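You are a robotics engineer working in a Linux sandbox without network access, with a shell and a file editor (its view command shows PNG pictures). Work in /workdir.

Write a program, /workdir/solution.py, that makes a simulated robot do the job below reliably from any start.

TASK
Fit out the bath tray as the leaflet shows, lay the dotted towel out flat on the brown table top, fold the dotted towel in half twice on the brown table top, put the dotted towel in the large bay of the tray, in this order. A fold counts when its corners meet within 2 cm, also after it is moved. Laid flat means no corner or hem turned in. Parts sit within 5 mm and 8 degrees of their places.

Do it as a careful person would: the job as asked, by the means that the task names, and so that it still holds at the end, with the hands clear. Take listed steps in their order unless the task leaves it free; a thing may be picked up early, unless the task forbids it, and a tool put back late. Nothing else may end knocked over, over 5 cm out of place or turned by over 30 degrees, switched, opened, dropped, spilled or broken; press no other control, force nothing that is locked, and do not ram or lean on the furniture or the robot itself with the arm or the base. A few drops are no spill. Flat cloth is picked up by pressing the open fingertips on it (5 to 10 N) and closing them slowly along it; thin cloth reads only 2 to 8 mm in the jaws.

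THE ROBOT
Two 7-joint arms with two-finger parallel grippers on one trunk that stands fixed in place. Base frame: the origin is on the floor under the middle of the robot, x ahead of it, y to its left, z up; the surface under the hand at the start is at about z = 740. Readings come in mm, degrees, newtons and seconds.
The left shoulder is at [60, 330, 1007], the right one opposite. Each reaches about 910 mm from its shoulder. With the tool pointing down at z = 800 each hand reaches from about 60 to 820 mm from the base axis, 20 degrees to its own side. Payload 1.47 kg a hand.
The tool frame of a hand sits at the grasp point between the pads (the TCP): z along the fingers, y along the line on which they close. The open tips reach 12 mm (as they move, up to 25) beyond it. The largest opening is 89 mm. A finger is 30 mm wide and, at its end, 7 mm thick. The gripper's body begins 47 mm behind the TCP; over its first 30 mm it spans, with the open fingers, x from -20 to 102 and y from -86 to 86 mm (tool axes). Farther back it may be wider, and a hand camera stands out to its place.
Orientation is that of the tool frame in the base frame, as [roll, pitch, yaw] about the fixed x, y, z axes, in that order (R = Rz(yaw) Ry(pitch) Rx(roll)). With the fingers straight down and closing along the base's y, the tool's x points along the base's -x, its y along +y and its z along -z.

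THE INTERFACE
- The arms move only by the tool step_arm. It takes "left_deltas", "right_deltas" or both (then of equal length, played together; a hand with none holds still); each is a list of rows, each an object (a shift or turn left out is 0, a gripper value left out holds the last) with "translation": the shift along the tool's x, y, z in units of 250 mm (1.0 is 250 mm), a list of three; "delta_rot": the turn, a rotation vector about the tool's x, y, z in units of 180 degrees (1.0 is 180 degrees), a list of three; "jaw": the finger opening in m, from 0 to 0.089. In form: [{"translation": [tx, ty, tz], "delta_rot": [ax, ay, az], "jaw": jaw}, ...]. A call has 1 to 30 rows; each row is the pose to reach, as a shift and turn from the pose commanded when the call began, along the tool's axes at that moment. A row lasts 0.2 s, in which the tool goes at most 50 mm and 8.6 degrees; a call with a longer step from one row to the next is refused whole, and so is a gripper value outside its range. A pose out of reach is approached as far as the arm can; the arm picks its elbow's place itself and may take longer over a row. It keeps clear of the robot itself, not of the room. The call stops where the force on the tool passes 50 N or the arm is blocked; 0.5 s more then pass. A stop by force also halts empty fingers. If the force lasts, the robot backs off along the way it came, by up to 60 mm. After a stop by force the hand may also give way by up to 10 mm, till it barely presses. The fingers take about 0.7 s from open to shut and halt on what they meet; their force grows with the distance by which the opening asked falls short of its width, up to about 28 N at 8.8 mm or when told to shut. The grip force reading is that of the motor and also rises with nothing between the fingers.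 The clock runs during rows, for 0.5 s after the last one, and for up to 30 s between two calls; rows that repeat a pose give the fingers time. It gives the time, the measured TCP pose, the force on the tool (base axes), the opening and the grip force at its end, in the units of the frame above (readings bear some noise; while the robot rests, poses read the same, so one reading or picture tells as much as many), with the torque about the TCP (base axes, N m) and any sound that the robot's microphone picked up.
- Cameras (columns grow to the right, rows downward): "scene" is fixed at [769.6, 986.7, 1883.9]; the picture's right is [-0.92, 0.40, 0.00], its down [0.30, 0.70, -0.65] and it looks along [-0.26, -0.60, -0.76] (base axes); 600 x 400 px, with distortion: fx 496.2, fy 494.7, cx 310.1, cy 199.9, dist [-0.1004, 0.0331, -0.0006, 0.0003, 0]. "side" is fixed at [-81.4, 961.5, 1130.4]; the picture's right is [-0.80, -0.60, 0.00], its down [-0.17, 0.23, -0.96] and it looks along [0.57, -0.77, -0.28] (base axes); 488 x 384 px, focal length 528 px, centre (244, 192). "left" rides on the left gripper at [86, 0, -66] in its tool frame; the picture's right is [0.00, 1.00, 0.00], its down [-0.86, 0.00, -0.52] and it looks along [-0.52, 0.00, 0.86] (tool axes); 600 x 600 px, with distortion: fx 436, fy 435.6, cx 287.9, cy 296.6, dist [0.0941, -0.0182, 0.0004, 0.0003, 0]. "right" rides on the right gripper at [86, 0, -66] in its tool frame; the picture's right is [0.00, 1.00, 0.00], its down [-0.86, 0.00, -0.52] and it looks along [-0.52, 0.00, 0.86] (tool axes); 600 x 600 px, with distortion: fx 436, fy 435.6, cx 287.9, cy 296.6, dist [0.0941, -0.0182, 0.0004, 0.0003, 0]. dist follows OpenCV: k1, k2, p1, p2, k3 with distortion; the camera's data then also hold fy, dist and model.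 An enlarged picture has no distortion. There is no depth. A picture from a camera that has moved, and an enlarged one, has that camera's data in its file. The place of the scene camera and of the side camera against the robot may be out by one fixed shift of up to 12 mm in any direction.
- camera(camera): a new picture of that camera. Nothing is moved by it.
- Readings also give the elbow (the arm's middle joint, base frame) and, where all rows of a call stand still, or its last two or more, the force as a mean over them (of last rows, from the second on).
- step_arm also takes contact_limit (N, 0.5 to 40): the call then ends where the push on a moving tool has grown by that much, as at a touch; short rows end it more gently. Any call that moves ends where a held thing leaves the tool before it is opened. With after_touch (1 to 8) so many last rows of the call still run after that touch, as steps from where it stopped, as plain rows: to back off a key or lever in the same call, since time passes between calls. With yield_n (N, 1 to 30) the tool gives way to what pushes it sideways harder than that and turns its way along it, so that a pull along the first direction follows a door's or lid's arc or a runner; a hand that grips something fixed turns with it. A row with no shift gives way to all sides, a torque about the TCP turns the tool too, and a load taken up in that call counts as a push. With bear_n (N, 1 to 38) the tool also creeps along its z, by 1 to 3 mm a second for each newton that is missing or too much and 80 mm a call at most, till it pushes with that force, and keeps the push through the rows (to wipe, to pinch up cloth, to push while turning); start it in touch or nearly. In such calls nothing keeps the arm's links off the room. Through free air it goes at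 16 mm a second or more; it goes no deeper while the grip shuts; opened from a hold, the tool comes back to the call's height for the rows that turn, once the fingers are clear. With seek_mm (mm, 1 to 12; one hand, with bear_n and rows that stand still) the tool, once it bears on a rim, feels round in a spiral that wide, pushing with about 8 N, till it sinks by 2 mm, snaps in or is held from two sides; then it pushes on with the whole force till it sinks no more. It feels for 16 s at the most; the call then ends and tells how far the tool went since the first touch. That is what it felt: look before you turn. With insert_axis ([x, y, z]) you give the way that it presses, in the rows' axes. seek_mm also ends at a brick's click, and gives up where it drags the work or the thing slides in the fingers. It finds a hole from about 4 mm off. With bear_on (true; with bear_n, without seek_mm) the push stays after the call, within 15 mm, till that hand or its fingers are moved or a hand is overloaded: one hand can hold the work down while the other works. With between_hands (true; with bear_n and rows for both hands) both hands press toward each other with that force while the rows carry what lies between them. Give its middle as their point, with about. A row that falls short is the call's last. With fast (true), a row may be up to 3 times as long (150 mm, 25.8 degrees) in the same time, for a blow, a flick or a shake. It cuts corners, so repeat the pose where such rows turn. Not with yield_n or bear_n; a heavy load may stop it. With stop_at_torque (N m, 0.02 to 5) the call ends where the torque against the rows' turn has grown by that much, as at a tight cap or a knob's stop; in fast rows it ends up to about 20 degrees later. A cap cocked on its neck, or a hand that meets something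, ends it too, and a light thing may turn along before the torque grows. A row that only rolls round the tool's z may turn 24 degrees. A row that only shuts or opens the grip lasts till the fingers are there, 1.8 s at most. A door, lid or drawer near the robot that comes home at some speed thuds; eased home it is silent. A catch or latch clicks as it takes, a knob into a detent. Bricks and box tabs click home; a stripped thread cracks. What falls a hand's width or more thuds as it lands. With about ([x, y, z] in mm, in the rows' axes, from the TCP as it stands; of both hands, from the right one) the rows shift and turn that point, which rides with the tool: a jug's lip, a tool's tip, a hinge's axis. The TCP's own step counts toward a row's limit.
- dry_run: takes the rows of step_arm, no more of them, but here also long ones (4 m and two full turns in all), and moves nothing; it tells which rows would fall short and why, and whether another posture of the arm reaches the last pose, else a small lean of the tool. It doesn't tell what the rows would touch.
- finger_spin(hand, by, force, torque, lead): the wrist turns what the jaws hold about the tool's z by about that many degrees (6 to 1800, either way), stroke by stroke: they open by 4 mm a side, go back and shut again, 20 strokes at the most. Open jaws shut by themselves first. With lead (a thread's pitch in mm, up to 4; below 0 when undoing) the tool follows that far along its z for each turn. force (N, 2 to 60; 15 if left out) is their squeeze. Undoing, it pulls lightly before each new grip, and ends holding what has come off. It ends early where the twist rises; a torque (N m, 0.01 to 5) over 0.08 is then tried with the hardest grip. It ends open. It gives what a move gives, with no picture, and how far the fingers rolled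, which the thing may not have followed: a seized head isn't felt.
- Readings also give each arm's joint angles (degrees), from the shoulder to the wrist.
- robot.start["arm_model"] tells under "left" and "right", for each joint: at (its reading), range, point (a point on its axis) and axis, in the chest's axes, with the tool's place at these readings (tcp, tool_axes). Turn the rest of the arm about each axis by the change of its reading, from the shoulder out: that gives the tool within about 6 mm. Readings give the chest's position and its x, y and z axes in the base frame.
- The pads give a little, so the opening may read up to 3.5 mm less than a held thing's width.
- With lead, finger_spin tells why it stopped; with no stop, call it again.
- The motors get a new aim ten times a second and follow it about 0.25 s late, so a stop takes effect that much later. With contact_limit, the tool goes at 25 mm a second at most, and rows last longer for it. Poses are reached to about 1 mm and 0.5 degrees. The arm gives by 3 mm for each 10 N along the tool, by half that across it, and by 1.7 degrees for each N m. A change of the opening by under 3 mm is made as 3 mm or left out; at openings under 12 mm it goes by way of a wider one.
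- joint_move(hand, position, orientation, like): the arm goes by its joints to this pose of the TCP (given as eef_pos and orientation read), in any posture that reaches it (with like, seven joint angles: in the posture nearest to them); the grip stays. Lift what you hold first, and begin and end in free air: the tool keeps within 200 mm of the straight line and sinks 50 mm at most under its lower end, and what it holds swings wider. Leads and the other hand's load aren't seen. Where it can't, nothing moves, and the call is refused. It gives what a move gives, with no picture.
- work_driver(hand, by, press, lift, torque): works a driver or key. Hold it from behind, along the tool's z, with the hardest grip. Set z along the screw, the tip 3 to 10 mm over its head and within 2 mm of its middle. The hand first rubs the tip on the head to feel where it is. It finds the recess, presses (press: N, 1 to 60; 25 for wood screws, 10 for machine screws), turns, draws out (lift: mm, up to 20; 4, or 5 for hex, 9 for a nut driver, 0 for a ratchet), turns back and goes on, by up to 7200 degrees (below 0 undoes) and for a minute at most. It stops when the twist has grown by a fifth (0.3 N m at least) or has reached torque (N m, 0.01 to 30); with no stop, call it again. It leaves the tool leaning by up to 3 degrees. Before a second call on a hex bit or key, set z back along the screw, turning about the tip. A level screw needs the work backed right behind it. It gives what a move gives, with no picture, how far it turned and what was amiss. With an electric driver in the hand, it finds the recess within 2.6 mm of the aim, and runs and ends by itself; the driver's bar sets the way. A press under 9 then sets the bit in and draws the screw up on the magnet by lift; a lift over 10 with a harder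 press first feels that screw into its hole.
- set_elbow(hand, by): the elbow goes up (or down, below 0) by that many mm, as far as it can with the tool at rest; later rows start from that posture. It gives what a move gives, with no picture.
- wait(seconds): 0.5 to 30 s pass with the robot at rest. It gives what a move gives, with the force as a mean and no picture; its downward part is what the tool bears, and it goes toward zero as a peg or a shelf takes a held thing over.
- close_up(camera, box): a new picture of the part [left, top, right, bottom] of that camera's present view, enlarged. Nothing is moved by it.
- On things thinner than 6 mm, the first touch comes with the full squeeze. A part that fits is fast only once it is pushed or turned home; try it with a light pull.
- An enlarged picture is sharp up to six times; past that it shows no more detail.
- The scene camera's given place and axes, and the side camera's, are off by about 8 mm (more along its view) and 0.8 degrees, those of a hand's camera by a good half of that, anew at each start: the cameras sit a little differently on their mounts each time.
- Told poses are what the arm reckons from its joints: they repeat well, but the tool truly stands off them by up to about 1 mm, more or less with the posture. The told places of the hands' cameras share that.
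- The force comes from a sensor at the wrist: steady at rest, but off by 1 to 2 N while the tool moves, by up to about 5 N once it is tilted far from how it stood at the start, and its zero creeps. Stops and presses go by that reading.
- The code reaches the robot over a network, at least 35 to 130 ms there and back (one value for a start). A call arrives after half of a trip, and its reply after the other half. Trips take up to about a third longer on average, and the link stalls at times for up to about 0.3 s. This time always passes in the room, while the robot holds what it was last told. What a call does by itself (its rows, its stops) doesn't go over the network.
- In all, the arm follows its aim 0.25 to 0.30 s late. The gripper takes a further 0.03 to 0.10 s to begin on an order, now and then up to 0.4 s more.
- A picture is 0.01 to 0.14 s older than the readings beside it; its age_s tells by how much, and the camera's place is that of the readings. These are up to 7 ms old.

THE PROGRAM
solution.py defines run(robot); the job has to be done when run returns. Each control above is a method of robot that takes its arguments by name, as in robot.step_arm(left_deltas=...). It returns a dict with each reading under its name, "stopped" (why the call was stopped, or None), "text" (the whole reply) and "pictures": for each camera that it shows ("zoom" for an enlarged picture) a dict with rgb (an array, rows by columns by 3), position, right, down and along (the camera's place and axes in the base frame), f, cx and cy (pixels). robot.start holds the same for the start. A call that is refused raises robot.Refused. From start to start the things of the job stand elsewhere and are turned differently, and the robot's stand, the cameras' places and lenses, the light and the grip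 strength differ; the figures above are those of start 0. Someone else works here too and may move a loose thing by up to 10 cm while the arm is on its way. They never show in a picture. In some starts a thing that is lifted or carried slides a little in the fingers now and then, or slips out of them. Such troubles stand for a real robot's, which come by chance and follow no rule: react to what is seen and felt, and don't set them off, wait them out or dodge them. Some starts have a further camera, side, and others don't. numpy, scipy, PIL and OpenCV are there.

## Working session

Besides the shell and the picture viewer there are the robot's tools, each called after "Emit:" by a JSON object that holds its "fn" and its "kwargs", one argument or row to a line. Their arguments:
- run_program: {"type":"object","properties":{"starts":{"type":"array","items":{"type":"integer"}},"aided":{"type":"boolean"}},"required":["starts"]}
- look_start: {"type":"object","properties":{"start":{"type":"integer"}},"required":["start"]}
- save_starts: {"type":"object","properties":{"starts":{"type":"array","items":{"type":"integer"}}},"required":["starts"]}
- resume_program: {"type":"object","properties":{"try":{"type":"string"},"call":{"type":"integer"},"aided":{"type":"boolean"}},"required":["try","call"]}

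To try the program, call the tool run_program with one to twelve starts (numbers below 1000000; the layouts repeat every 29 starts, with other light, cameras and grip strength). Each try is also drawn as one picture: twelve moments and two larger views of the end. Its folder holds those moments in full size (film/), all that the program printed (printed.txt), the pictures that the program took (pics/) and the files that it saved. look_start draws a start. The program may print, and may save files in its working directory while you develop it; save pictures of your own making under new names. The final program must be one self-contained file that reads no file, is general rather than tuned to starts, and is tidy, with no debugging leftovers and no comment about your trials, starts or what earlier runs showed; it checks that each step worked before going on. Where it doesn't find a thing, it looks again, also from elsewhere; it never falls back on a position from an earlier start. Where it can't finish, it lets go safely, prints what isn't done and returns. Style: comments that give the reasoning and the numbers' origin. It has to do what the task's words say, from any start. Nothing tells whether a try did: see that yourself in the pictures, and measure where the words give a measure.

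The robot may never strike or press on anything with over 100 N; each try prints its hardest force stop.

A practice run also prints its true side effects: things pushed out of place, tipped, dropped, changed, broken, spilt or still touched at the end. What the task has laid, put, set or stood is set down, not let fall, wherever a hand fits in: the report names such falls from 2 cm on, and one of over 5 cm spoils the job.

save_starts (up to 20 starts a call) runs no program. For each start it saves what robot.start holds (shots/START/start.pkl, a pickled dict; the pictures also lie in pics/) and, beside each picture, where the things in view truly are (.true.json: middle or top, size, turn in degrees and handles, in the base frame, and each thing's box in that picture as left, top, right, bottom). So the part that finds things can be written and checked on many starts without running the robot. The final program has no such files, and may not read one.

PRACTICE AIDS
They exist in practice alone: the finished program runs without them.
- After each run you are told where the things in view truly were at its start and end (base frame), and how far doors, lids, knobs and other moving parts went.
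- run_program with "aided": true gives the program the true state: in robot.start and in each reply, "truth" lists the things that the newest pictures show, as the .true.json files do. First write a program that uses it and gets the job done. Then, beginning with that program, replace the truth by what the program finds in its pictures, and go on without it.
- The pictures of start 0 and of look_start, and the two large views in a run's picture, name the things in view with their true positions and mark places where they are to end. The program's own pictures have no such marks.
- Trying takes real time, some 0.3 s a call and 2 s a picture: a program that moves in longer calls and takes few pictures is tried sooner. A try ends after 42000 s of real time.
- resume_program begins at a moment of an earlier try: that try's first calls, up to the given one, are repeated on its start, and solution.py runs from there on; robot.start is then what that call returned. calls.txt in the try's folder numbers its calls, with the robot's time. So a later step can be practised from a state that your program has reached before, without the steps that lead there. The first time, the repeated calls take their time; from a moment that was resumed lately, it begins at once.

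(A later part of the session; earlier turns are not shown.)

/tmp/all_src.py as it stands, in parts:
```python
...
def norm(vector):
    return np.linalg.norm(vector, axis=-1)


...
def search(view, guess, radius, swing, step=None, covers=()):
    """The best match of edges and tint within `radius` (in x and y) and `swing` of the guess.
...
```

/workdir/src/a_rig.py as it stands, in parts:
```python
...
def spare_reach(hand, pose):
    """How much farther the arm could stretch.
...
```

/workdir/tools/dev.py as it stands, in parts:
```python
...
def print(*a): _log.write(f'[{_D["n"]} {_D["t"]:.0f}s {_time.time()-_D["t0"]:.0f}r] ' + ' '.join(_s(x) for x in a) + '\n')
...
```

```bash
cd /workdir; cat tools/f1b.py | cut -c1-200; python3 tools/f1b.py '057_*' | cut -c1-230; python3 tools/f1b.py '055_*' | cut -c1-230
```

```text
#!/usr/bin/env python3
"""f1b.py glob..: fold 1 per run: lower corner seen vs true, top corner at laid / let go, strip"""
import sys,re,ast,glob,numpy as np
def C(l):
    m=re.search(r'(\[\[-?\d+,-?\d+,\d+\],.*?\]\])',l); return np.array(ast.literal_eval(m.group(1))) if m else None
f=lambda v:'('+','.join(f'{x:3.0f}' for x in v)+')'
for g in sys.argv[1:]:
  for d in sorted(glob.glob(f'/workdir/runs/{g}')):
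    st=None
    for l in open(d+'/log.txt'):
        s=l.split('] ',1)[-1].strip()
        if s.startswith('TOP'): 
            c=C(s)
            if st=='let' and c is not None:
                print(d[-12:].replace('_start',':'),' | '.join(out[h]+' strip'+f(c[N[h]]-c[F[h]])+' low'+f((c[F[h]]-low[h])[:2]) for h in (0,1))); st=None
            if c is not None: flat=c
        elif re.match(r'> fold( |$)',s):
            st='fold'; o=np.argsort(flat[:,0]); N=sorted(o[:2],key=lambda k:flat[k,1]); F=sorted(o[2:],key=lambda k:flat[k,1]); out=['R','L']; h=0; low=[0,0]
            for k in (0,1): out[k]+=f' c{F[k]} z{flat[F[k],2]-741:2d}'
        elif st=='fold' and s.startswith('stray'):
            m=np.array(ast.literal_eval(re.search(r'mate (\S+)',s).group(1))); c=C(s); low[h]=c[F[h]]
            out[h]+=' st'+f(ast.literal_eval(s.split()[1]))+' true-seen'+f([*(c[F[h]][:2]-m),c[F[h]][2]-741]); h+=1
        elif st=='fold' and s.startswith('PEEK let'): st='let'
        elif s.startswith('Trying'): st=None
057:353 R c3 z 7 st(  9,  6) true-seen(  4, 10,  8) strip( -3, -4,  3) low( -3, -1) | L c0 z 0 st( 24, 10) true-seen( -2, -3,  0) strip( -2,  2,  1) low( -1,  1)
057:357 R c1 z 3 st( 22,  3) true-seen(  5,  3,  4) strip( -9, -1,  1) low(  0,  0) | L c2 z 2 st( 24,  9) true-seen( -1, -4,  0) strip( 11, -9, 14) low(  0,  0)
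057:358 R c1 z13 st( 24, -2) true-seen(  1,  4,  0) strip( 10,  3,  3) low( -1, -1) | L c2 z 5 st( 19,  6) true-seen( -1, -5,  0) strip(  2, -5, 12) low(  0,  0)
057:364 R c2 z23 st( 31, -6) true-seen(  2,  0,  3) strip( 10,  8, -1) low(  0,  0) | L c1 z 6 st( 21, -4) true-seen( -2,  1,  0) strip(  4,  2, 13) low(  0, -1)
057:364 R c2 z15 st( 23,  1) true-seen(  0,  1,  0) strip( 13,  6,  2) low(  0,  0) | L c1 z 7 st( 23,  4) true-seen(  0, -2,  0) strip(  0,  3,  1) low( -1,  2)
057:369 R c1 z16 st( 27, -6) true-seen(  2,  5,  0) strip( -2,  4,  1) low( -1, -3) | L c2 z 2 st( 18,  3) true-seen(  3, -4,  0) strip( -2,  1,  1) low(  0,  0)
057:370 R c3 z 6 st( 16,  5) true-seen(  6,  8,  8) strip( -4, -3,  3) low( -1,  0) | L c0 z 0 st( 25,  6) true-seen(  4,  3,  0) strip( -7, -4,  3) low(  0,  0)
057:375 R c1 z 0 st( 16,  8) true-seen(  8, 10,  9) strip( -5, -3,  3) low( -5, -4) | L c2 z 4 st( 21, 12) true-seen(  4, -1,  0) strip(  7, -8, 12) low( -2,  1)
057:377 R c1 z 5 st( 16,  2) true-seen(  7, 10,  9) strip( -6, -3,  3) low( -5, -3) | L c2 z 9 st( 22, 10) true-seen(  1, -5,  0) strip( -1,  5,  0) low(  0,  1)
057:380 R c1 z10 st(  9, 12) true-seen(  5,  5,  0) strip( -3, -1,  6) low( -2, -1) | L c2 z 5 st( 19, 13) true-seen(  2,  0,  0) strip( -1, -5,  7) low( -2,  1)
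057:384 R c1 z 0 st( 25,  1) true-seen(  1,  2,  1) strip( -2, -2,  3) low( -1,  0) | L c2 z 2 st( 24,  8) true-seen( -2, -7,  0) strip(  4,  3,  0) low(  0,  0)
057:391 R c1 z 6 st( 24, -1) true-seen(  5,  8,  8) strip( -5, -2,  8) low( -1,  0) | L c2 z 4 st( 25,  7) true-seen(  1, -2,  0) strip(  7,-10, 13) low(  0,  0)
055:322 R c3 z22 st( 18,  9) true-seen(  1,  4,  0) strip(-18, 10,  0) low(  0, -1) | L c0 z 0 st( 28, 13) true-seen(  3, -2,  0) strip( -1,  7,  7) low(  0,  0)
055:323 R c1 z 6 st( 15,  4) true-seen(  7,  8,  9) strip( -7,  1,  6) low( -8,  1) | L c2 z 2 st( 26, 12) true-seen(  2, -3,  0) strip( 10, -6, 15) low( -2,  1)
055:324 R c3 z 6 st( 13,  7) true-seen(  6,  9,  8) strip(  0,  0,  2) low(-28,  1) | L c0 z 6 st( 28, 12) true-seen(  1, -3,  0) strip( -1,  6,  3) low(  0,  3)
055:325 R c3 z 6 st( 16,  7) true-seen(  5,  3,  4) strip(-21, 12, -5) low(  0,  1) | L c0 z 0 st( 25, 13) true-seen( -1, -2,  0) strip(  6, 10,  6) low(  0,  1)
055:326 R c3 z 8 st( 22,  4) true-seen(  6,  9,  8) strip(-15,  7, -1) low(-11, -1) | L c0 z 2 st( 27, 10) true-seen(  4, -4,  3) strip( -3,  8,  2) low( -1,  1)
055:327 R c0 z 0 st( 15, 15) true-seen( -2,  3,  0) strip(-10,  8,  1) low(  2,  1) | L c3 z 2 st( 33, 20) true-seen(  0, -0,  0) strip(  0,  3,  2) low( -5,  2)
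055:329 R c1 z11 st( 18,  6) true-seen(  2,  4,  0) strip(-15,  8,  9) low(  3, -2) | L c2 z 0 st( 22,  9) true-seen( -0, -3,  0) strip( 10, -6, 15) low( -1,  1)
055:330 R c1 z14 st( 27,  5) true-seen(  2,  6,  0) strip(-17,  3,  0) low(  4, -1) | L c2 z 0 st( 28, 10) true-seen(  1, -3,  0) strip(  0,  6,  7) low( -2,  1)
055:330 R c2 z 2 st( 13, 10) true-seen( -1,  7,  6) strip(  1,  8, -1) low(  1,  0) | L c1 z 0 st( 29,  2) true-seen(  6,  4, 17) strip( -5, -5,  3) low( -2,  3)
055:334 R c1 z 0 st( 19,-17) true-seen(  1,  1,  0) strip(  2,  5,  2) low( -1, -1) | L c2 z 0 st(  3,-13) true-seen( -2, -8,  0) strip( 16,  1, 11) low(  1,  0)
055:335 R c2 z20 st( 22,  0) true-seen( -0,  0,  0) strip( -4,  9,  6) low(  0,  0) | L c1 z 2 st( 22,  6) true-seen(  1, -1,  1) strip(  3,  4,  5) low( -1,  0)
055:335 R c3 z 7 st( 14,  6) true-seen(  2,  4,  6) strip( -4,  1,  6) low( -1,  3) | L c0 z 0 st( 24, 12) true-seen(  1, -6,  1) strip(  0,  7,  2) low( -3,  3)
```

```bash
cd /workdir; for r in 057_start358 057_start364 055_start329 055_start335 057_start384 057_start350; do echo == $r; grep -E "take_by_faces|PEEK (held|laid|let)|  side |Trying|> slide|ROOM" runs/$r/log.txt | cut -c1-230 | head -12; done
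```

```text
== 057_start358
[182 379s 595r] ROOM [571.4,63.2] [6.0,320.2]
[247 526s 1264r] > take_by_faces [<pt 259,58 a45 s1.00 f1.0>,<pt 259,471 a-45 s1.00 f1.0>] [right:S[<pt 221,78 a0 s1.00 f1.0>,-1] l35 b18,left:S[<pt 221,461 a-45 s1.00 f1.0>,-1] l45 b15]
[247 526s 1264r] > slide {right:<pt 300,78 a0 s1.00 f1.0>,left:<pt 300,433 a-45 s1.00 f1.0>} {right:[[-40.3,-0.0]],left:[[-40.4,0.0]]} 741.9 0
[257 549s 1320r]   side [221.4,58.8] [0.0,0.4] [[218,61,732],[537,71,754],[533,474,745],[214,469,738]]
[259 551s 1323r]   side [221.4,472.5] [0.0,1.4] [[218,61,732],[537,71,754],[533,474,745],[214,469,738]]
[263 560s 1349r] PEEK held [[237,66,753],[523,65,754],[533,470,745],[221,451,753]] {right:[241,80,745],left:[232,451,740]}
[269 572s 1409r] PEEK laid [[309,67,759],[291,66,741],[284,473,741],[287,459,766]] {right:[313,81,750],left:[298,458,751]}
[272 578s 1422r] PEEK let [[300,68,744],[290,65,741],[284,473,741],[286,468,753]] {}
[371 804s 2093r] > take_by_faces [<pt 291,31 a52 s1.00 f1.0>,<pt 233,442 a-38 s1.00 f1.0>] [right:S[<pt 221,60 a0 s1.00 f1.0>,-1] l35 b18,left:S[<pt 221,446 a-45 s1.00 f1.0>,-1] l45 b15]
[371 804s 2093r] > slide {right:<pt 332,51 a0 s1.00 f1.0>,left:<pt 274,404 a-45 s1.00 f1.0>} {right:[[-72.1,9.9]],left:[[-13.3,15.9]]} 741.9 0
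[381 824s 2146r]   side [221.4,52.0] [0.0,11.6] [[221,56,716],[473,109,742],[544,452,747],[229,455,749]]
[383 826s 2148r]   side [221.4,464.1] [0.0,8.2] [[221,56,716],[473,109,742],[544,452,747],[229,455,749]]
== 057_start364
[186 381s 632r] ROOM [565.9,63.3] [0.0,220.2]
[253 532s 1332r] > take_by_faces [<pt 279,32 a49 s1.00 f1.0>,<pt 244,444 a-41 s1.00 f1.0>] [right:S[<pt 222,62 a0 s1.00 f1.0>,-1] l35 b18,left:S[<pt 222,445 a-45 s1.00 f1.0>,-1] l45 b15]
[253 532s 1332r] > slide {right:<pt 320,52 a0 s1.00 f1.0>,left:<pt 285,405 a-45 s1.00 f1.0>} {right:[[-60.3,10.4]],left:[[-24.6,12.8]]} 741.9 0
[264 553s 1376r]   side [221.9,45.3] [0.0,3.7] [[547,450,741],[225,456,733],[218,46,738],[503,53,756]]
[266 555s 1378r]   side [221.9,455.4] [0.0,0.5] [[547,450,741],[225,456,733],[218,46,738],[503,53,756]]
[287 606s 1511r] > take_by_faces [<pt 283,22 a51 s1.00 f1.0>,<pt 227,435 a-39 s1.00 f1.0>] [right:S[<pt 222,60 a0 s1.00 f1.0>,-1] l35 b18,left:S[<pt 222,447 a-45 s1.00 f1.0>,-1] l45 b15]
[287 606s 1511r] > slide {right:<pt 324,42 a0 s1.00 f1.0>,left:<pt 268,397 a-45 s1.00 f1.0>} {right:[[-63.8,19.0]],left:[[-6.0,24.8]]} 741.9 0
[297 629s 1569r]   side [221.9,47.6] [0.0,7.9] [[225,464,738],[550,456,747],[536,42,741],[235,50,719]]
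[299 631s 1572r]   side [221.9,464.8] [0.0,7.9] [[225,464,738],[550,456,747],[536,42,741],[235,50,719]]
[303 640s 1605r] PEEK held [[227,460,760],[547,451,748],[523,37,741],[235,56,752]] {right:[240,67,742],left:[233,444,740]}
[309 654s 1689r] PEEK laid [[296,463,771],[286,468,741],[299,58,744],[315,67,760]] {right:[320,78,751],left:[301,448,751]}
[312 659s 1704r] PEEK let [[289,470,754],[285,468,741],[299,58,744],[309,66,743]] {}
== 055_start329
[170 386s 610r] Trying again: the fingers met something on their way to the soap.
[200 444s 663r] ROOM [570.9,64.0] [6.0,320.2]
[264 598s 1024r] > take_by_faces [<pt 259,55 a46 s1.00 f1.0>,<pt 254,468 a-44 s1.00 f1.0>] [right:S[<pt 221,75 a0 s1.00 f1.0>,-1] l35 b18,left:S[<pt 221,458 a-45 s1.00 f1.0>,-1] l45 b15]
[264 598s 1024r] > slide {right:<pt 300,75 a0 s1.00 f1.0>,left:<pt 295,430 a-45 s1.00 f1.0>} {right:[[-40.6,-0.0]],left:[[-36.1,0.0]]} 741.9 0
[274 623s 1057r]   side [220.9,55.4] [0.0,0.3] [[219,58,733],[540,66,752],[538,468,741],[223,462,737]]
[276 626s 1059r]   side [220.9,467.8] [0.0,-0.2] [[219,58,733],[540,66,752],[538,468,741],[223,462,737]]
[279 633s 1075r] PEEK held [[223,66,769],[534,62,752],[537,468,741],[231,450,748]] {right:[239,76,742],left:[232,447,741]}
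[285 648s 1133r] PEEK laid [[288,84,777],[288,76,741],[286,480,741],[299,468,760]] {right:[308,94,752],left:[300,466,752]}
[288 653s 1146r] PEEK let [[273,81,750],[288,73,741],[286,480,741],[296,474,756]] {}
[299 678s 1171r] > take_by_faces [<pt 275,71 a45 s1.00 f1.0>] [right:S[<pt 220,71 a90 s1.00 f1.0>,-1] l45 b24] 743.8
[299 678s 1171r] > slide {right:<pt 314,111 a90 s1.00 f1.0>} {right:[[-55.2,0.0]]} 743.8 0
[306 700s 1192r]   side [216.9,74.6] [0.0,4.1] [[214,84,742],[230,72,738],[293,480,741],[297,482,749]]
== 055_start335
[184 409s 626r] ROOM [564.7,63.4] [0.0,220.6]
[305 678s 1268r] > take_by_faces [<pt 254,52 a46 s1.00 f1.0>,<pt 246,460 a-44 s1.00 f1.0>] [right:S[<pt 221,72 a0 s1.00 f1.0>,-1] l35 b18,left:S[<pt 221,450 a-45 s1.00 f1.0>,-1] l45 b15]
[305 678s 1268r] > slide {right:<pt 295,72 a0 s1.00 f1.0>,left:<pt 287,422 a-45 s1.00 f1.0>} {right:[[-35.9,-0.0]],left:[[-27.8,0.0]]} 741.9 0
[315 697s 1301r]   side [220.7,53.2] [0.0,1.4] [[542,463,741],[219,464,734],[216,56,733],[536,56,747]]
[318 701s 1304r]   side [220.7,461.0] [0.0,0.6] [[542,463,741],[219,464,734],[216,56,733],[536,56,747]]
[337 752s 1443r] > take_by_faces [<pt 275,29 a51 s1.00 f1.0>,<pt 231,443 a-39 s1.00 f1.0>] [right:S[<pt 221,60 a0 s1.00 f1.0>,-1] l35 b18,left:S[<pt 221,446 a-45 s1.00 f1.0>,-1] l45 b15]
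[337 752s 1443r] > slide {right:<pt 316,49 a0 s1.00 f1.0>,left:<pt 272,405 a-45 s1.00 f1.0>} {right:[[-57.1,11.5]],left:[[-12.6,15.5]]} 741.9 0
[347 775s 1485r]   side [220.7,46.8] [0.0,6.5] [[223,460,735],[548,458,743],[542,43,741],[221,54,735]]
[349 777s 1487r]   side [220.7,460.9] [0.0,4.5] [[223,460,735],[548,458,743],[542,43,741],[221,54,735]]
[352 785s 1506r] PEEK held [[226,455,762],[548,455,743],[535,40,741],[222,57,769]] {right:[239,67,742],left:[232,440,741]}
[358 799s 1585r] PEEK laid [[294,477,771],[287,477,742],[286,65,741],[289,80,776]] {right:[309,89,751],left:[300,462,751]}
[361 805s 1599r] PEEK let [[290,481,746],[287,477,741],[286,65,741],[282,74,747]] {}
== 057_start384
[157 331s 562r] Trying again: the soap dish does not show between the fingers.
[165 346s 576r] Trying again: the soap dish has moved.
[215 455s 727r] ROOM [733.6,-56.9] [18.0,200.0]
[285 610s 1447r] > slide {right:<pt 737,-53 a136 s1.00 f1.0>,left:<pt 730,328 a-134 s1.00 f1.0>} {right:[[0.4,-19.5],[0.3,-16.0]],left:[[-0.4,19.5],[-0.3,16.0]]}
[296 637s 1489r] > slide {right:<pt 743,-59 a137 s1.00 f1.0>,left:<pt 730,337 a-133 s1.00 f1.0>} {right:[[0.4,-12.2],[0.3,-8.7]],left:[[-0.4,12.2],[-0.3,8.7]]}
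[307 661s 1541r] > take_by_faces [<pt 425,-79 a47 s1.00 f1.0>,<pt 408,332 a-43 s1.00 f1.0>] [right:S[<pt 372,-58 a0 s1.00 f1.0>,-1] l45 b18,left:S[<pt 372,324 a-45 s1.00 f1.0>,-1] l45 b15]
[307 661s 1541r] > slide {right:<pt 466,-59 a0 s1.00 f1.0>,left:<pt 449,294 a-45 s1.00 f1.0>} {right:[[-56.0,1.6]],left:[[-39.7,2.0]]} 741.9 0
[317 683s 1598r]   side [371.6,-74.4] [0.0,3.1] [[369,-76,727],[690,-78,741],[694,331,743],[371,334,735]]
[319 685s 1601r]   side [371.6,336.5] [0.0,2.8] [[369,-76,727],[690,-78,741],[694,331,743],[371,334,735]]
[323 694s 1629r] PEEK held [[370,-70,766],[688,-80,741],[694,331,743],[376,326,758]] {right:[390,-55,741],left:[383,316,740]}
[329 707s 1690r] PEEK laid [[445,-50,775],[441,-53,742],[438,353,741],[445,350,770]] {right:[465,-34,750],left:[453,340,751]}
[332 712s 1702r] PEEK let [[439,-55,744],[441,-53,741],[438,353,741],[442,356,741]] {}
== 057_start350
[191 415s 631r] Trying again: the fingers met something on their way to the soap.
[233 488s 713r] ROOM [540.5,73.4] [24.0,180.1]
[294 634s 1378r] > slide {right:<pt 565,65 a138 s1.00 f1.0>,left:<pt 542,464 a-132 s1.00 f1.0>} {right:[[0.6,-10.1],[0.4,-6.6]],left:[[-0.6,10.1],[-0.4,6.6]]}
[305 659s 1416r] > take_by_faces [<pt 248,47 a49 s1.00 f1.0>,<pt 220,458 a-41 s1.00 f1.0>] [right:[<pt 248,47 a49 s1.00 f1.0>,-1] 46,left:S[<pt 173,454 a-45 s1.00 f1.0>,-1] l45 b15]
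[305 659s 1416r] > slide {left:<pt 261,419 a-45 s1.00 f1.0>} {left:[[-50.1,6.8]]} 741.9 0
[313 674s 1436r]   side [172.5,460.1] [0.0,-4.0] [[488,503,743],[176,451,745],[240,52,745],[548,97,760]]
[314 676s 1437r] Trying again: the left hand fell short.
[325 692s 1449r] > take_by_faces [<pt 242,53 a54 s1.00 f1.0>,<pt 173,460 a-36 s1.00 f1.0>] [right:[<pt 242,53 a54 s1.00 f1.0>,-1] 46,left:S[<pt 173,455 a-45 s1.00 f1.0>,-1] l45 b15]
[327 695s 1453r]   side [172.5,460.4] [0.0,-4.2] [[488,503,743],[176,451,745],[240,52,745],[548,97,760]]
[328 698s 1454r] Trying again: the left hand fell short.
[338 712s 1465r] > take_by_faces [<pt 242,53 a54 s1.00 f1.0>,<pt 172,460 a-36 s1.00 f1.0>] [right:[<pt 242,53 a54 s1.00 f1.0>,-1] 46,left:S[<pt 173,455 a-45 s1.00 f1.0>,-1] l45 b15]
[340 716s 1468r]   side [172.5,460.2] [0.0,-4.4] [[488,503,743],[176,451,745],[240,52,745],[548,97,760]]
```

```bash
cd /workdir; for r in runs/057_start* runs/055_start* runs/048_start*; do python3 - $r <<'E'
import sys,re,ast,numpy as np
L=open(sys.argv[1]+'/log.txt').read().split('\n'); st=None
for i,l in enumerate(L):
    if '> take_by_faces' in l and 'left:S' in l and 'right:S' in l: st=re.findall(r'l(\d+) b',l)
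    if 'side [' in l and st: pre=np.array(ast.literal_eval(re.search(r'(\[\[.*\]\])',l)[1]))
    if 'PEEK held' in l and st and 'left:' in l:
        c=np.array(ast.literal_eval(re.search(r'(\[\[.*\]\])',l)[1])); t=[np.array(ast.literal_eval(re.search(h+r':(\[.*?\])',l)[1])) for h in('right','left')]
        ws=re.findall(r' w([\d.]+)',L[i-2]); k=[np.linalg.norm(c-x,axis=1).argmin() for x in t]
        print(sys.argv[1][5:],st,'w',ws,'R c%d'%k[0],'pre',pre[k[0]]-[t[0][0],t[0][1],740],'held',c[k[0]]-t[0],'L c%d'%k[1],'pre',pre[k[1]]-[t[1][0],t[1][1],740],'held',c[k[1]]-t[1]); st=None
E
done; grep -n -A3 "fell short" runs/057_start350/log.txt | head -8 | cut -c1-250;  grep -B3 "fell short" runs/057_start350/log.txt | head -5 | cut -c1-250
```

```text
057_start353 ['45', '45'] w [] R c2 pre [-21 -21  -1] held [-18 -15  24] L c1 pre [-12  19 -13] held [-13  11  22]
057_start357 ['45', '45'] w [] R c0 pre [-18 -23  -9] held [-19 -15  24] L c3 pre [-7 14  5] held [0 6 8]
057_start358 ['35', '45'] w [] R c0 pre [-23 -19  -8] held [ -4 -14   8] L c3 pre [-18  18  -2] held [-11   0  13]
057_start364 ['35', '45'] w [] R c3 pre [ -5 -17 -21] held [ -5 -11  10] L c0 pre [-8 20 -2] held [-6 16 20]
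057_start364 ['35', '45'] w [] R c3 pre [ -5 -18 -20] held [ -2 -13   7] L c0 pre [ -5  20 -11] held [-7 17 22]
057_start369 ['45', '45'] w [] R c0 pre [-11 -21 -16] held [ -2 -12   7] L c3 pre [-8 19 -3] held [-4 17 19]
057_start370 ['45', '45'] w [] R c2 pre [-22 -18  -5] held [-19 -11  25] L c1 pre [-10  18 -13] held [-12  11  22]
057_start375 ['45', '45'] w [] R c0 pre [-20 -22  -9] held [-19 -15  24] L c3 pre [-14  19   5] held [ 0  5 10]
057_start377 ['45', '45'] w [] R c0 pre [-20 -23  -9] held [-19 -17  23] L c3 pre [-8 22 -3] held [-6 17 20]
057_start380 ['45', '45'] w [] R c0 pre [-14 -20 -13] held [-16 -15  20] L c3 pre [-15  15  -8] held [-11   9  17]
057_start384 ['45', '45'] w [] R c0 pre [-21 -21 -13] held [-20 -15  25] L c3 pre [-12  18  -5] held [-7 10 18]
057_start391 ['45', '45'] w [] R c0 pre [-20 -18 -11] held [-19 -11  24] L c3 pre [-13  14   1] held [-1  3  7]
055_start322 ['45', '45'] w [] R c2 pre [-22 -22  -4] held [-19 -15  23] L c1 pre [-7 18  3] held [-6 17 22]
055_start323 ['45', '45'] w [] R c0 pre [-20 -22  -9] held [-19 -16  24] L c3 pre [-10  15   4] held [0 4 8]
055_start324 ['45', '45'] w [] R c2 pre [-22 -19  -3] held [-18 -13  24] L c1 pre [-13  21 -12] held [-14  14  24]
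055_start325 ['45', '45'] w [] R c2 pre [-16 -21 -10] held [-18 -14  22] L c1 pre [-5 26 -5] held [-1 22 22]
055_start326 ['45', '45'] w [] R c2 pre [-22 -21  -8] held [-20 -14  25] L c1 pre [-6 23 -9] held [-5 17 22]
055_start327 ['45', '45'] w [] R c1 pre [-12 -12  -7] held [-20  -8  24] L c2 pre [ -8  16 -22] held [-18   8  24]
055_start329 ['35', '45'] w [] R c0 pre [-20 -18  -7] held [-16 -10  27] L c3 pre [-9 15 -3] held [-1  3  7]
055_start330 ['45', '45'] w [] R c0 pre [-20 -19 -12] held [-20 -13  25] L c3 pre [-10  18   0] held [-10  15  23]
055_start330 ['45', '45'] w [] R c3 pre [-16 -11   5] held [-15  -8  20] L c0 pre [-16  20  -6] held [-10  14  22]
055_start334 ['45', '45'] w [] R c0 pre [-19 -21 -13] held [-20 -15  25] L c3 pre [-11  16  12] held [1 4 7]
055_start335 ['35', '45'] w [] R c3 pre [-18 -13  -5] held [-17 -10  27] L c0 pre [-9 20 -5] held [-6 15 21]
055_start335 ['35', '45'] w [] R c2 pre [-22 -22  -1] held [-16 -13  27] L c1 pre [-12  18  -1] held [-9 14 21]
048_start296 ['45', '45'] w [] R c2 pre [-20 -21   1] held [-17 -16  22] L c1 pre [-9 22 -8] held [-7 19 23]
048_start297 ['45', '45'] w [] R c2 pre [-23 -20   2] held [-18 -17  24] L c1 pre [-7 17  4] held [-7 17 22]
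048_start298 ['45', '45'] w [] R c1 pre [-13 -22 -12] held [-15 -18  20] L c2 pre [ -9  19 -10] held [-9 16 22]
048_start300 ['35', '45'] w [] R c1 pre [ -8 -12  -7] held [-11  -8  11] L c2 pre [ -9  20 -14] held [-11  14  23]
048_start302 ['45', '45'] w [] R c2 pre [-22 -20   0] held [-18 -14  23] L c1 pre [ -1  24 -10] held [ 4 24 19]
048_start304 ['45', '45'] w [] R c0 pre [-21 -20  -9] held [-20 -13  25] L c3 pre [-7 12 10] held [-3 10 15]
048_start305 ['45', '45'] w [] R c0 pre [-11 -21 -16] held [ -5 -16   5] L c3 pre [-9 15  2] held [-4  6 13]
048_start307 ['45', '45'] w [] R c0 pre [-12 -19 -17] held [-20 -11  24] L c3 pre [-9 17  4] held [0 7 9]
048_start307 ['45', '45'] w [] R c1 pre [-14 -11  -6] held [-14   0  22] L c2 pre [-2 23 -7] held [ 0 18 17]
048_start310 ['45', '45'] w [] R c0 pre [-18 -23  -7] held [-15 -20  20] L c3 pre [-8 16 -5] held [-6 12 17]
048_start310 ['45', '45'] w [] R c1 pre [-23 -13   9] held [-18 -13  23] L c2 pre [-12  19 -11] held [-11  14  22]
048_start311 ['45', '45'] w [] R c0 pre [-20 -16   8] held [-18 -14  23] L c3 pre [-12  15  11] held [0 3 8]
048_start316 ['45', '45'] w [] R c2 pre [-24 -20   0] held [-19 -14  23] L c1 pre [ -2  19 -10] held [-3 15 18]
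048_start316 ['45', '45'] w [] R c2 pre [-23 -19  -6] held [-19 -15  23] L c1 pre [-10  21  -5] held [-6 19 22]
048_start320 ['45', '45'] w [] R c2 pre [-20 -20   3] held [-17 -15  22] L c1 pre [ -9  22 -10] held [-7 17 20]
599:[314 676s 1437r] Trying again: the left hand fell short.
600-[314 676s 1437r] > recover
601-[315 677s 1438r]   . step_ l1 [183.0,439.5,788.5,224.6,31.8,-31.7] F[-0.9,0.3,-0.1] w88.7 g0 q[-27,-33,-72,174,1,50,-43]
602-[316 678s 1439r]   . step_ l4 [158.0,464.6,890.4,224.6,31.7,-31.4] F[-0.9,0.2,-0.2] w88.7 g0 q[-45,-50,-53,165,0,77,-31]
--
620:[328 698s 1454r] Trying again: the left hand fell short.
621-[328 698s 1454r] > recover
622-[329 698s 1455r]   . step_ l1 [182.7,440.2,788.7,224.8,31.4,-31.6] F[-0.7,-0.2,0.2] w88.7 g0 q[-22,-47,-86,174,-22,53,-26]
[313 674s 1436r]   look left view61
[313 674s 1436r]   side [172.5,460.1] [0.0,-4.0] [[488,503,743],[176,451,745],[240,52,745],[548,97,760]]
[314 676s 1437r]   . step_ l11 [182.9,439.5,788.4,224.6,31.8,-31.7] F[-0.8,0.4,0.1] w88.7 g0 q[-27,-32,-72,174,1,50,-43]
[314 676s 1437r] Trying again: the left hand fell short.
--
```

```bash
cd /workdir; for r in runs/057_start* runs/055_start* runs/048_start*; do python3 - $r <<'E'
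import sys,re,ast,numpy as np
L=open(sys.argv[1]+'/log.txt').read().split('\n'); st=None; ws=[]
for i,l in enumerate(L):
    if '> take_by_faces' in l and 'left:S' in l and 'right:S' in l: st=re.findall(r'l(\d+) b',l)
    if ' . step_' in l and len(re.findall(r' w([\d.]+)',l))==2: ws=re.findall(r' w([\d.]+)',l)
    if 'PEEK held' in l and st and 'left:' in l:
        c=np.array(ast.literal_eval(re.search(r'(\[\[.*\]\])',l)[1])); t=[np.array(ast.literal_eval(re.search(h+r':(\[.*?\])',l)[1])) for h in('right','left')]
        k=[np.linalg.norm(c-x,axis=1).argmin() for x in t]; w0=ws
        for j in range(i,min(i+60,len(L))):
            if ' . step_' in L[j] and len(re.findall(r' w([\d.]+)',L[j]))==2: w1=re.findall(r' w([\d.]+)',L[j]); break
        print(sys.argv[1][5:],st[0],'R c%d'%k[0],w0[1],w1[1],'held %.0f'%np.linalg.norm(c[k[0]]-t[0]),'   L c%d'%k[1],w0[0],w1[0],'held %.0f'%np.linalg.norm(c[k[1]]-t[1])); st=None
E
done
```

```text
057_start353 45 R c2 2.0 2.0 held 34    L c1 2.0 2.0 held 28
057_start357 45 R c0 1.9 1.9 held 34    L c3 2.6 2.6 held 10
057_start358 35 R c0 2.9 2.4 held 17    L c3 1.9 1.7 held 17
057_start364 35 R c3 2.9 2.9 held 16    L c0 1.9 1.9 held 26
057_start364 35 R c3 2.9 2.4 held 15    L c0 1.9 1.9 held 29
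057_start369 45 R c0 2.8 2.4 held 14    L c3 2.0 2.0 held 26
057_start370 45 R c2 2.0 2.0 held 33    L c1 2.0 2.0 held 27
057_start375 45 R c0 2.0 2.0 held 34    L c3 2.4 2.4 held 11
057_start377 45 R c0 2.0 2.0 held 34    L c3 2.0 2.0 held 27
057_start380 45 R c0 2.0 2.0 held 30    L c3 2.0 2.0 held 22
057_start384 45 R c0 1.9 1.9 held 35    L c3 1.5 1.5 held 22
057_start391 45 R c0 2.0 2.0 held 33    L c3 2.0 2.0 held 8
055_start322 45 R c2 2.0 2.0 held 33    L c1 2.0 2.0 held 28
055_start323 45 R c0 2.0 2.0 held 35    L c3 2.3 2.3 held 9
055_start324 45 R c2 2.0 2.0 held 33    L c1 2.0 2.0 held 31
055_start325 45 R c2 2.0 2.0 held 32    L c1 2.0 2.0 held 31
055_start326 45 R c2 2.0 2.0 held 35    L c1 2.0 2.0 held 28
055_start327 45 R c1 2.0 2.0 held 32    L c2 2.0 2.0 held 31
055_start329 35 R c0 2.0 2.0 held 33    L c3 2.3 2.3 held 8
055_start330 45 R c0 2.0 2.0 held 35    L c3 2.0 2.0 held 29
055_start330 45 R c3 2.0 2.0 held 26    L c0 2.3 2.0 held 28
055_start334 45 R c0 2.1 2.1 held 35    L c3 1.6 1.2 held 8
055_start335 35 R c3 2.0 2.0 held 33    L c0 2.0 2.0 held 26
055_start335 35 R c2 2.0 2.0 held 34    L c1 2.0 2.0 held 27
048_start296 45 R c2 1.9 1.9 held 32    L c1 1.9 1.9 held 31
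048_start297 45 R c2 1.9 1.9 held 34    L c1 1.9 1.9 held 29
048_start298 45 R c1 1.9 1.9 held 31    L c2 1.9 1.9 held 29
048_start300 35 R c1 10.8 2.0 held 17    L c2 2.3 2.0 held 29
048_start302 45 R c2 2.0 2.0 held 32    L c1 2.0 2.0 held 31
048_start304 45 R c0 1.9 1.9 held 35    L c3 1.9 1.9 held 18
048_start305 45 R c0 10.4 10.4 held 17    L c3 2.4 2.4 held 15
048_start307 45 R c0 2.0 2.0 held 33    L c3 2.4 2.4 held 11
048_start307 45 R c1 10.5 9.9 held 26    L c2 2.0 1.7 held 25
048_start310 45 R c0 2.0 2.0 held 32    L c3 1.7 1.7 held 22
048_start310 45 R c1 2.0 2.0 held 32    L c2 2.0 2.0 held 28
048_start311 45 R c0 2.2 2.2 held 32    L c3 2.5 2.5 held 9
048_start316 45 R c2 2.0 2.0 held 33    L c1 1.5 1.5 held 24
048_start316 45 R c2 2.0 2.0 held 33    L c1 2.0 2.0 held 30
048_start320 45 R c2 2.0 2.0 held 32    L c1 2.0 2.0 held 27
```

```bash
cd /workdir; diff -rq src old/src_057; ls runs | tail -3
```

```text
057_start380
057_start384
057_start391
```

```bash
cd /workdir; sed -n 1,238p src/a_rig.py
```

```text
"""Fit out the bath tray, lay the dotted towel flat, fold it twice and stow it in the tray.

Everything is found with the two hand cameras: the fixed cameras stand anywhere in the room
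and are often hidden by the arms. Lengths are in mm, angles in degrees, forces in N, and
places are in the base frame unless a comment says otherwise.
"""
import contextlib
import itertools

import cv2
import numpy as np
from scipy.optimize import least_squares
from scipy.spatial import cKDTree
from scipy.spatial.transform import Rotation

TABLE = 740.0                       # height of the table top, from the robot's description
SIDE = {'left': 1, 'right': -1}     # sign of y on each arm's own side
OTHER = {'left': 'right', 'right': 'left'}
UP = np.array([0.0, 0.0, 1.0])
OPEN = 89.0                         # the largest finger opening


class Trouble(Exception):
    """A step did not work; the caller looks again and tries anew."""


# A picture that shows nothing of use can also upset the arithmetic of a fit.
TROUBLES = (Trouble, ValueError, cv2.error)


# ---------------------------------------------------------------------------------------------
# Geometry
# ---------------------------------------------------------------------------------------------

def norm(vector):
    return np.linalg.norm(vector, axis=-1)


def unit(vector):
    vector = np.asarray(vector, float)
    return vector / (norm(vector)[..., None] + 1e-12)


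def angle_of(vector):
    return np.degrees(np.arctan2(vector[1], vector[0]))


def toward(angle):
    """The level unit vector(s) at this angle from the base's x."""
    return np.stack([np.cos(np.radians(angle)), np.sin(np.radians(angle))], -1)


def wrap(angle, period=360):
    return (angle + period / 2) % period - period / 2


def turn(vector):
    """Rotation matrix for a rotation vector in degrees."""
    return cv2.Rodrigues(np.radians(np.asarray(vector, float)))[0]


def at_height(xy, z):
    """Level point(s), or the x and y of 3-D ones, put at height z."""
    xy = np.asarray(xy, float)[..., :2]
    return np.concatenate([xy, np.broadcast_to(z, xy.shape[:-1])[..., None]], -1)


def grid(*axes):
    return np.stack(np.meshgrid(*axes, indexing='ij'), -1).reshape(-1, len(axes)).astype(float)


# ---------------------------------------------------------------------------------------------
# The arms
#
# A pose is [x, y, z, heading, lean x, lean y]. The heading is the direction of the tool's -x
# (the way the hand camera looks) with the fingers down; the lean then tips the fingers toward
# the base's x and y. Headings are not wrapped: they follow the last joint through its range.
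# ---------------------------------------------------------------------------------------------

def tool_axes(pose):
    return turn([pose[5], -pose[4], 0]) @ turn(UP * pose[3]) @ np.diag([-1.0, 1.0, -1.0])


def pose_from(place, axes, near):
    """The pose with these tool axes whose heading is within half a turn of `near`."""
    lean = unit(axes[:2, 2]) * np.degrees(np.arccos(np.clip(-axes[2, 2], -1, 1)))
    heading = angle_of(-turn([-lean[1], lean[0], 0]) @ axes[:, 0])
    return np.array([*place, near + wrap(heading - near), *lean])


def shifted(pose, shift):
    return np.array([*(np.asarray(pose[:3]) + shift), *pose[3:]])


def lifted_to(pose, z):
    return np.array([pose[0], pose[1], z, *pose[3:]])


def tip_length(opening):
    """How far the tips reach past the TCP: they swing on 55 mm links, from 12 (open) to 25."""
    return np.sqrt(55 ** 2 - (opening / 2 - 9) ** 2) - 30


def shoulder(hand):
    return np.array([60.0, SIDE[hand] * 330.0, 1007.0])


def wrist_roll(hand, pose):
    """About the last joint's angle; it is 0 with the camera on the side away from the shoulder."""
    return SIDE[hand] * (pose[3] - angle_of(pose[:3] - shoulder(hand))) - 180


def in_range(hand, pose):
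    """The same pose, with the heading that lies within the last joint's one turn."""
    pose = np.array(pose, float)
    roll = wrist_roll(hand, pose)
    pose[3] += SIDE[hand] * (wrap(roll) - roll)
    return pose


def off_the_stops(hand, pose):
    """About the same pose, turned back as far as needed to keep the last joint off its stops."""
    roll = wrist_roll(hand, pose)
    return pose + np.eye(6)[3] * SIDE[hand] * (np.clip(roll, -158, 158) - roll)


def spare_reach(hand, pose):
    """How much farther the arm could stretch.

    From arm_model: the wrist's centre lies 247 behind the TCP and 76 to the shoulder's side of
    the tool's axis, and upper arm and forearm are 649 long together.
    """
    along = tool_axes(pose)[:, 2]
    back = shoulder(hand) - (pose[:3] - 247 * along)
    return 649 - norm(back - 76 * unit(back - along * (back @ along)))


def reachable(hand, pose):
    """Neither stretched out nor folded up, and 10 degrees short of the last joint's stops."""
    return 5 < spare_reach(hand, pose) < 505 and abs(wrist_roll(hand, pose)) < 165


class Arms:
    """Moves the hands through poses and keeps the latest readings."""

    def __init__(self, robot):
        self.robot = robot
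        self.readings = robot.start

    def call(self, control, **arguments):
        try:
            reply = getattr(self.robot, control)(**arguments)
        except self.robot.Refused as refusal:
            raise Trouble(f'{control} was refused: {refusal}') from refusal
        if 'left_eef_pos' in reply:
            self.readings = reply
        return reply

    def place(self, hand):
        return np.array(self.readings[hand + '_eef_pos'])

    def axes(self, hand):
        angles = self.readings[hand + '_orientation']
        return Rotation.from_euler('xyz', angles, degrees=True).as_matrix()

    def opening(self, hand):
        return self.readings[hand + '_gripper_width']

    def force(self, hand):
        return np.array(self.readings[hand + '_contact_force'])

    def pose(self, hand):
        roll = self.readings[hand + '_joint angles'][6]
        near = angle_of(self.place(hand) - shoulder(hand)) + SIDE[hand] * (180 + roll)
        return pose_from(self.place(hand), self.axes(hand), near)

    def row(self, hand, pose, opening):
        axes = self.axes(hand)
        spin = Rotation.from_matrix(axes.T @ tool_axes(pose)).as_rotvec() / np.pi
        row = {'translation': ((pose[:3] - self.place(hand)) @ axes / 250).tolist(),
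               'delta_rot': spin.tolist()}
        if opening is not None:
            row['jaw'] = float(opening) / 1000
        return row

    def play(self, paths, openings, **options):
        """Run one pose a row, 30 rows a call; gives the reason if the robot stopped early."""
        for first in range(0, len(openings), 30):
            part = slice(first, first + 30)
            rows = {hand + '_deltas': [self.row(hand, *aim)
                                       for aim in zip(path[part], openings[part])]
                    for hand, path in paths.items()}
            stopped = self.call('step_arm', **rows, **options)['stopped']
            if stopped:
                return stopped
        return None

    def glide(self, ways, step=45.0, opening=None, **options):
        """Move each hand in straight lines through its poses, the hands keeping in step.

        A row may go 50 mm and 8.6 degrees; the rest is room for the gap between the measured
        and the commanded pose.
        """
        ways = {hand: np.vstack([self.pose(hand), way]) for hand, way in ways.items()}
        legs = np.diff(list(ways.values()), axis=1)
        counts = np.maximum(norm(legs[..., :3]) / step,
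                            (abs(legs[..., 3]) + norm(legs[..., 4:])) / 7.7).max(0)
        marks = np.concatenate([[0], np.cumsum(np.floor(counts) + 1)])
        ticks = np.arange(1, marks[-1] + 1)
        paths = {hand: np.stack([np.interp(ticks, marks, column) for column in way.T], 1)
                 for hand, way in ways.items()}
        return self.play(paths, [opening] * len(ticks), **options)

    def move(self, ways, slack=12, **options):
        """Glide, and insist on arriving."""
        stopped = self.glide(ways, **options)
        if stopped:
            raise Trouble(f'the move was stopped: {stopped}')
        for hand, way in ways.items():
            if norm(np.atleast_2d(way)[-1, :3] - self.place(hand)) > slack:
                raise Trouble(f'the {hand} hand fell short')

    def by_joints(self, hand, pose):
        """Go to a pose, or stay at it, with the elbow upright over the shoulder."""
        angles = Rotation.from_matrix(tool_axes(pose)).as_euler('xyz', degrees=True)
        bearing = -SIDE[hand] * angle_of(pose[:3] - shoulder(hand))
        self.call('joint_move', hand=hand, position=pose[:3].tolist(), orientation=angles.tolist(),
                  like=[float(bearing), -20, 0, 110, 0, 70, float(wrist_roll(hand, pose))])

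    def mind_elbow(self, hand):
        """As the hand turns, its elbow drifts sideways and down, toward whatever stands there."""
        aside = toward(angle_of(self.place(hand) - shoulder(hand)) + 90)
        if abs((self.readings[hand + '_elbow'] - shoulder(hand))[:2] @ aside) > 120:
            with contextlib.suppress(Trouble):
                self.call('set_elbow', hand=hand, by=300)

    def grip(self, opening, *hands):
        self.call('step_arm', **{hand + '_deltas': [{'jaw': opening / 1000}] for hand in hands})
```

```bash
cd /workdir; sed -n 590,600p runs/057_start350/log.txt | cut -c1-200; cat tools/vload.py | head -30; grep -h " l[0-9]* \[" runs/057_*/log.txt runs/055_*/log.txt | python3 -c "
import sys,re,numpy as np
exec(open('src/a_rig.py').read())
rows=[]
for l in sys.stdin:
    for m in re.finditer(r' ([lr])\d+ (\[[^\]]*\]) F\S+ w\S+ g\S+ q(\[[^\]]*\])',l):
        h={'l':'left','r':'right'}[m[1]]; p=np.array(eval(m[2])); q=eval(m[3]); rows.append((spare_reach(h,p),h,p,q))
rows.sort(key=lambda r:-r[0])
for r in rows[:60:3]: print(round(r[0]),r[1],r[2].round(),r[3])
"
```

```text
[308 666s 1422r]   . step_ l6 [261.1,419.0,766.1,224.9,-1.7,-0.7] F[-0.5,-0.1,1.4] w0.0 g23 q[-12,-21,-17,177,-14,26,30]
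[308 666s 1422r]   . stopped: stopped in row 6 (left hand): the force on the tool changed by as much as was asked; the c
[309 670s 1432r]   . step_ l11 [212.1,426.7,779.8,225.3,-1.9,-0.9] F[-0.4,0.2,-0.3] w0.0 g22 q[8,-60,-66,180,-64,62,52]
[310 671s 1432r]   . step_ l2 [210.8,426.2,855.9,224.9,-1.4,-0.6] F[-1.0,-0.1,-0.1] w0.0 g23 q[8,-76,-46,175,-44,81,49]
[311 672s 1434r]   . set_e l0 [211.0,425.7,855.7,224.8,-1.8,-0.7] F[-1.0,-0.3,0.2] w0.0 g23 q[-29,-60,-3,178,-4,64,15]
[312 674s 1435r]   . step_ l6 [183.1,444.4,850.4,225.5,32.1,-31.9] F[-0.7,0.2,0.2] w88.7 g0 q[-40,-47,-57,172,-1,66,-31]
[313 674s 1436r]   look left view61
[313 674s 1436r]   side [172.5,460.1] [0.0,-4.0] [[488,503,743],[176,451,745],[240,52,745],[548,97,760]]
[314 676s 1437r]   . step_ l11 [182.9,439.5,788.4,224.6,31.8,-31.7] F[-0.8,0.4,0.1] w88.7 g0 q[-27,-32,-72,174,1,50,-43]
[314 676s 1437r] Trying again: the left hand fell short.
[314 676s 1437r] > recover
import pickle,glob,time,sys,os
src=''.join(open(f).read() for f in sorted(glob.glob('/workdir/src/[a-y]_*.py')))
open('/tmp/all_src.py','w').write(src)
exec(compile(src,'/tmp/all_src.py','exec'))
from PIL import Image
NAMES={'bottle stand':STAND,'blue soap dish':DISH,'yuzu soap':SOAP,'small body wash bottle':GREEN,'small conditioner bottle':PLAIN,'small shampoo bottle':ORANGE,'cypress bath tray':TRAY}
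def true_things(truth):
    return {NAMES[t['name']]:Thing(NAMES[t['name']],t['centre'],turn(UP*(t['yaw']+90))) for t in truth if t['name'] in NAMES}
def load(d):
    S=[s for s in pickle.load(open(d+'/shots.pkl','rb')) if any(s['pic'].get('dist',[0]))]
    cams={h:Camera() for h in SIDE}; V=[]; T={}; raw={}
    for s in S:
        v=View(s['pic'],cams[s['hand']],s['pos'],s['rot'],s['w']); v.tag=s['tag']; V.append(v)
        if v.camera.table_tones is None: v.camera.table_tones=np.median(tones(v.rgb[:360]).reshape(-1,3),0)
        T.update(true_things(s['truth'])); raw.update({t['name']:t for t in s['truth']})
    return V,T,raw
def draw(view,things,scale=1):
    im=cv2.resize(view.rgb.astype(np.uint8),None,fx=scale,fy=scale,interpolation=cv2.INTER_CUBIC)
    cs,_=cv2.findContours(view.open_sight,cv2.RETR_LIST,cv2.CHAIN_APPROX_NONE)
    cv2.drawContours(im,[c*scale for c in cs],-1,(255,0,255),1)
    for t in things:
        for p in view.project(t.world(visible_edges(view,t)[:,:3])):
            cv2.circle(im,tuple(int(round(k)) for k in (p+.5)*scale-.5),1,(255,0,0),-1)
    return im
def tile(ims,cols,f,w=None):
    if w: ims=[cv2.resize(i,(w,w*i.shape[0]//i.shape[1]),interpolation=cv2.INTER_AREA) for i in ims]
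    H=max(i.shape[0] for i in ims); W=max(i.shape[1] for i in ims)
    ims=[np.pad(i,((0,H-i.shape[0]),(0,W-i.shape[1]),(0,0))) for i in ims]
    while len(ims)%cols: ims.append(ims[0]*0)
    Image.fromarray(np.vstack([np.hstack(ims[k:k+cols]) for k in range(0,len(ims),cols)])).save(f)
534 left [212. 427. 780. 225.  -2.  -1.] [8, -60, -66, 180, -64, 62, 52]
506 left [260. 418. 781. 225.   0.   0.] [-19, -28, -7, 179, -7, 29, 26]
503 left [382. 298. 850. 225.  32. -32.] [25, -31, -33, 172, 74, 19, -32]
503 left [258. 430. 780. 225.   0.  -0.] [-17, -27, -15, 178, -14, 28, 26]
501 left [240. 449. 807. 210.   0.  -0.] [-38, -37, 6, 178, 6, 39, -8]
500 left [268. 396. 766. 220.   1.  -7.] [1, -23, -32, 178, -13, 25, 22]
499 left [333. 375. 850. 225.  32. -32.] [-14, -33, -26, 174, 52, 41, -33]
499 left [276. 385. 787. 220.  -0.  -0.] [-2, -29, -19, 178, -17, 32, 36]
498 left [254. 413. 771. 220.  -2.  -4.] [-5, -25, -29, 177, -18, 30, 25]
498 left [382. 313. 850. 225.  32. -32.] [-10, -25, -4, 170, 80, 36, -37]
497 left [255. 414. 766. 220.  -2.  -4.] [-4, -23, -29, 177, -18, 28, 25]
497 left [261. 419. 766. 225.  -2.  -1.] [-12, -21, -17, 177, -14, 26, 30]
496 left [381. 318. 850. 225.  32. -32.] [5, -26, -19, 170, 75, 30, -35]
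496 left [267. 408. 783. 225.  -1.  -0.] [5, -30, -36, 176, -31, 34, 45]
495 left [371. 329. 890. 225.  32. -32.] [7, -42, -29, 174, 45, 30, -11]
494 left [283. 388. 765. 262.   0.   0.] [-24, -19, 14, 177, 11, 22, 60]
493 left [248. 422. 785. 225.  32. -32.] [-4, -35, -77, 176, 9, 36, -35]
493 left [350. 359. 785. 225.  32. -32.] [4, -10, -32, 169, 84, 38, -61]
492 left [263. 422. 781. 225.  -2.  -1.] [-2, -27, -31, 176, -26, 33, 38]
492 left [248. 424. 785. 225.  32. -32.] [-2, -44, -88, 176, -13, 36, -20]
```

```bash
cd /workdir; cat tools/cc2.py; for s in 353 369 370 375 377 384 391; do echo $s $(grep -B1 "PEEK let" runs/057_start$s/log.txt | grep -o "view[0-9]*" | tr '\n' ' ') $(grep -E "PEEK (laid|let)" runs/057_start$s/log.txt | tail -4 | grep -oE "\[\[.*\]\]"); done
```

```text
#!/usr/bin/env python3
"""cc2.py cols R run:view ...  raw crops round the mean of the true corners (or corner k with run:view:k)"""
exec(open('/workdir/tools/vload.py').read())
ims=[]; R=float(sys.argv[2])
for a in sys.argv[3:]:
    r,n,*k=a.split(':'); r=r if '_' in r else os.environ.get('RUN','057')+'_start'+r
    v=view_of(r,int(n)); c=np.array(v.raw['dotted towel']['own_corners'],float); m=c[int(k[0])] if k else c.mean(0)
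    p=v.project(m); h=R/v.pixel_size(m); s=200/h
    im=cv2.warpAffine(v.rgb.astype(np.uint8),np.array([[s,0,200-s*p[0]],[0,s,200-s*p[1]]]),(400,400),flags=cv2.INTER_CUBIC)
    for j,q in enumerate((v.project(c)-p)*s+200):
        if abs(q).max()<2000: cv2.circle(im,tuple(int(x) for x in q),4,[(255,0,0),(0,200,0),(255,0,255),(255,160,0)][j],-1)
    cv2.putText(im,a+' '+str((c[:,2]-740).astype(int).tolist()).replace(' ',''),(5,22),0,.7,(0,255,0),2); ims.append(im)
tile(ims,int(sys.argv[1]),'/tmp/v/a.png')
353 view62 view69 view71 [[393,65,741],[390,66,742],[396,14,819],[391,13,812]] [[393,65,741],[390,66,742],[396,13,819],[391,12,813]] [[393,65,741],[390,66,742],[396,54,784],[391,51,782]] [[393,65,741],[390,66,743],[398,70,743],[390,59,749]]
369 view58 view65 view67 [[441,16,815],[443,16,817],[441,67,741],[438,68,742]] [[441,16,815],[443,16,817],[441,67,741],[438,68,742]] [[441,55,781],[444,57,784],[441,67,741],[439,67,742]] [[430,68,749],[434,60,758],[441,67,741],[437,69,741]]
370 view65 view72 view74 [[446,67,741],[439,63,744],[452,14,819],[448,13,815]] [[446,67,741],[439,63,744],[452,14,820],[448,13,815]] [[447,67,741],[440,63,744],[444,55,777],[440,53,775]] [[447,67,741],[440,64,743],[446,70,743],[439,58,747]]
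375 view62 view70 view72 [[351,16,819],[346,15,814],[346,69,741],[348,63,746]] [[351,15,819],[346,14,814],[346,69,741],[348,63,746]] [[351,58,785],[346,55,783],[346,69,741],[348,63,746]] [[352,74,754],[344,63,752],[346,69,741],[348,64,743]]
377 view62 view69 view71 [[342,60,823],[338,59,821],[334,110,741],[332,112,741]] [[342,60,823],[338,59,821],[334,110,741],[332,112,741]] [[343,106,788],[339,105,787],[334,110,741],[332,112,741]] [[330,118,745],[330,111,756],[334,110,741],[330,112,741]]
384 view68 view75 view77 [[433,19,819],[436,19,817],[428,69,741],[431,71,741]] [[433,19,819],[435,18,817],[428,69,741],[431,71,741]] [[426,61,775],[428,60,775],[428,69,741],[431,71,741]] [[425,77,748],[422,65,748],[428,69,741],[432,72,741]]
391 view69 view77 view79 [[343,10,819],[338,10,816],[341,65,741],[343,60,746]] [[343,10,819],[338,9,816],[341,65,741],[343,60,746]] [[342,51,784],[337,49,783],[341,65,741],[343,60,746]] [[344,64,755],[331,53,759],[341,65,741],[343,60,745]]
```

```bash
cd /workdir; mkdir -p /tmp/v; python3 tools/cc2.py 4 55 353:71 369:67 370:74 375:72 377:71 384:77 391:79 391:81
```

```text
(no output)
```

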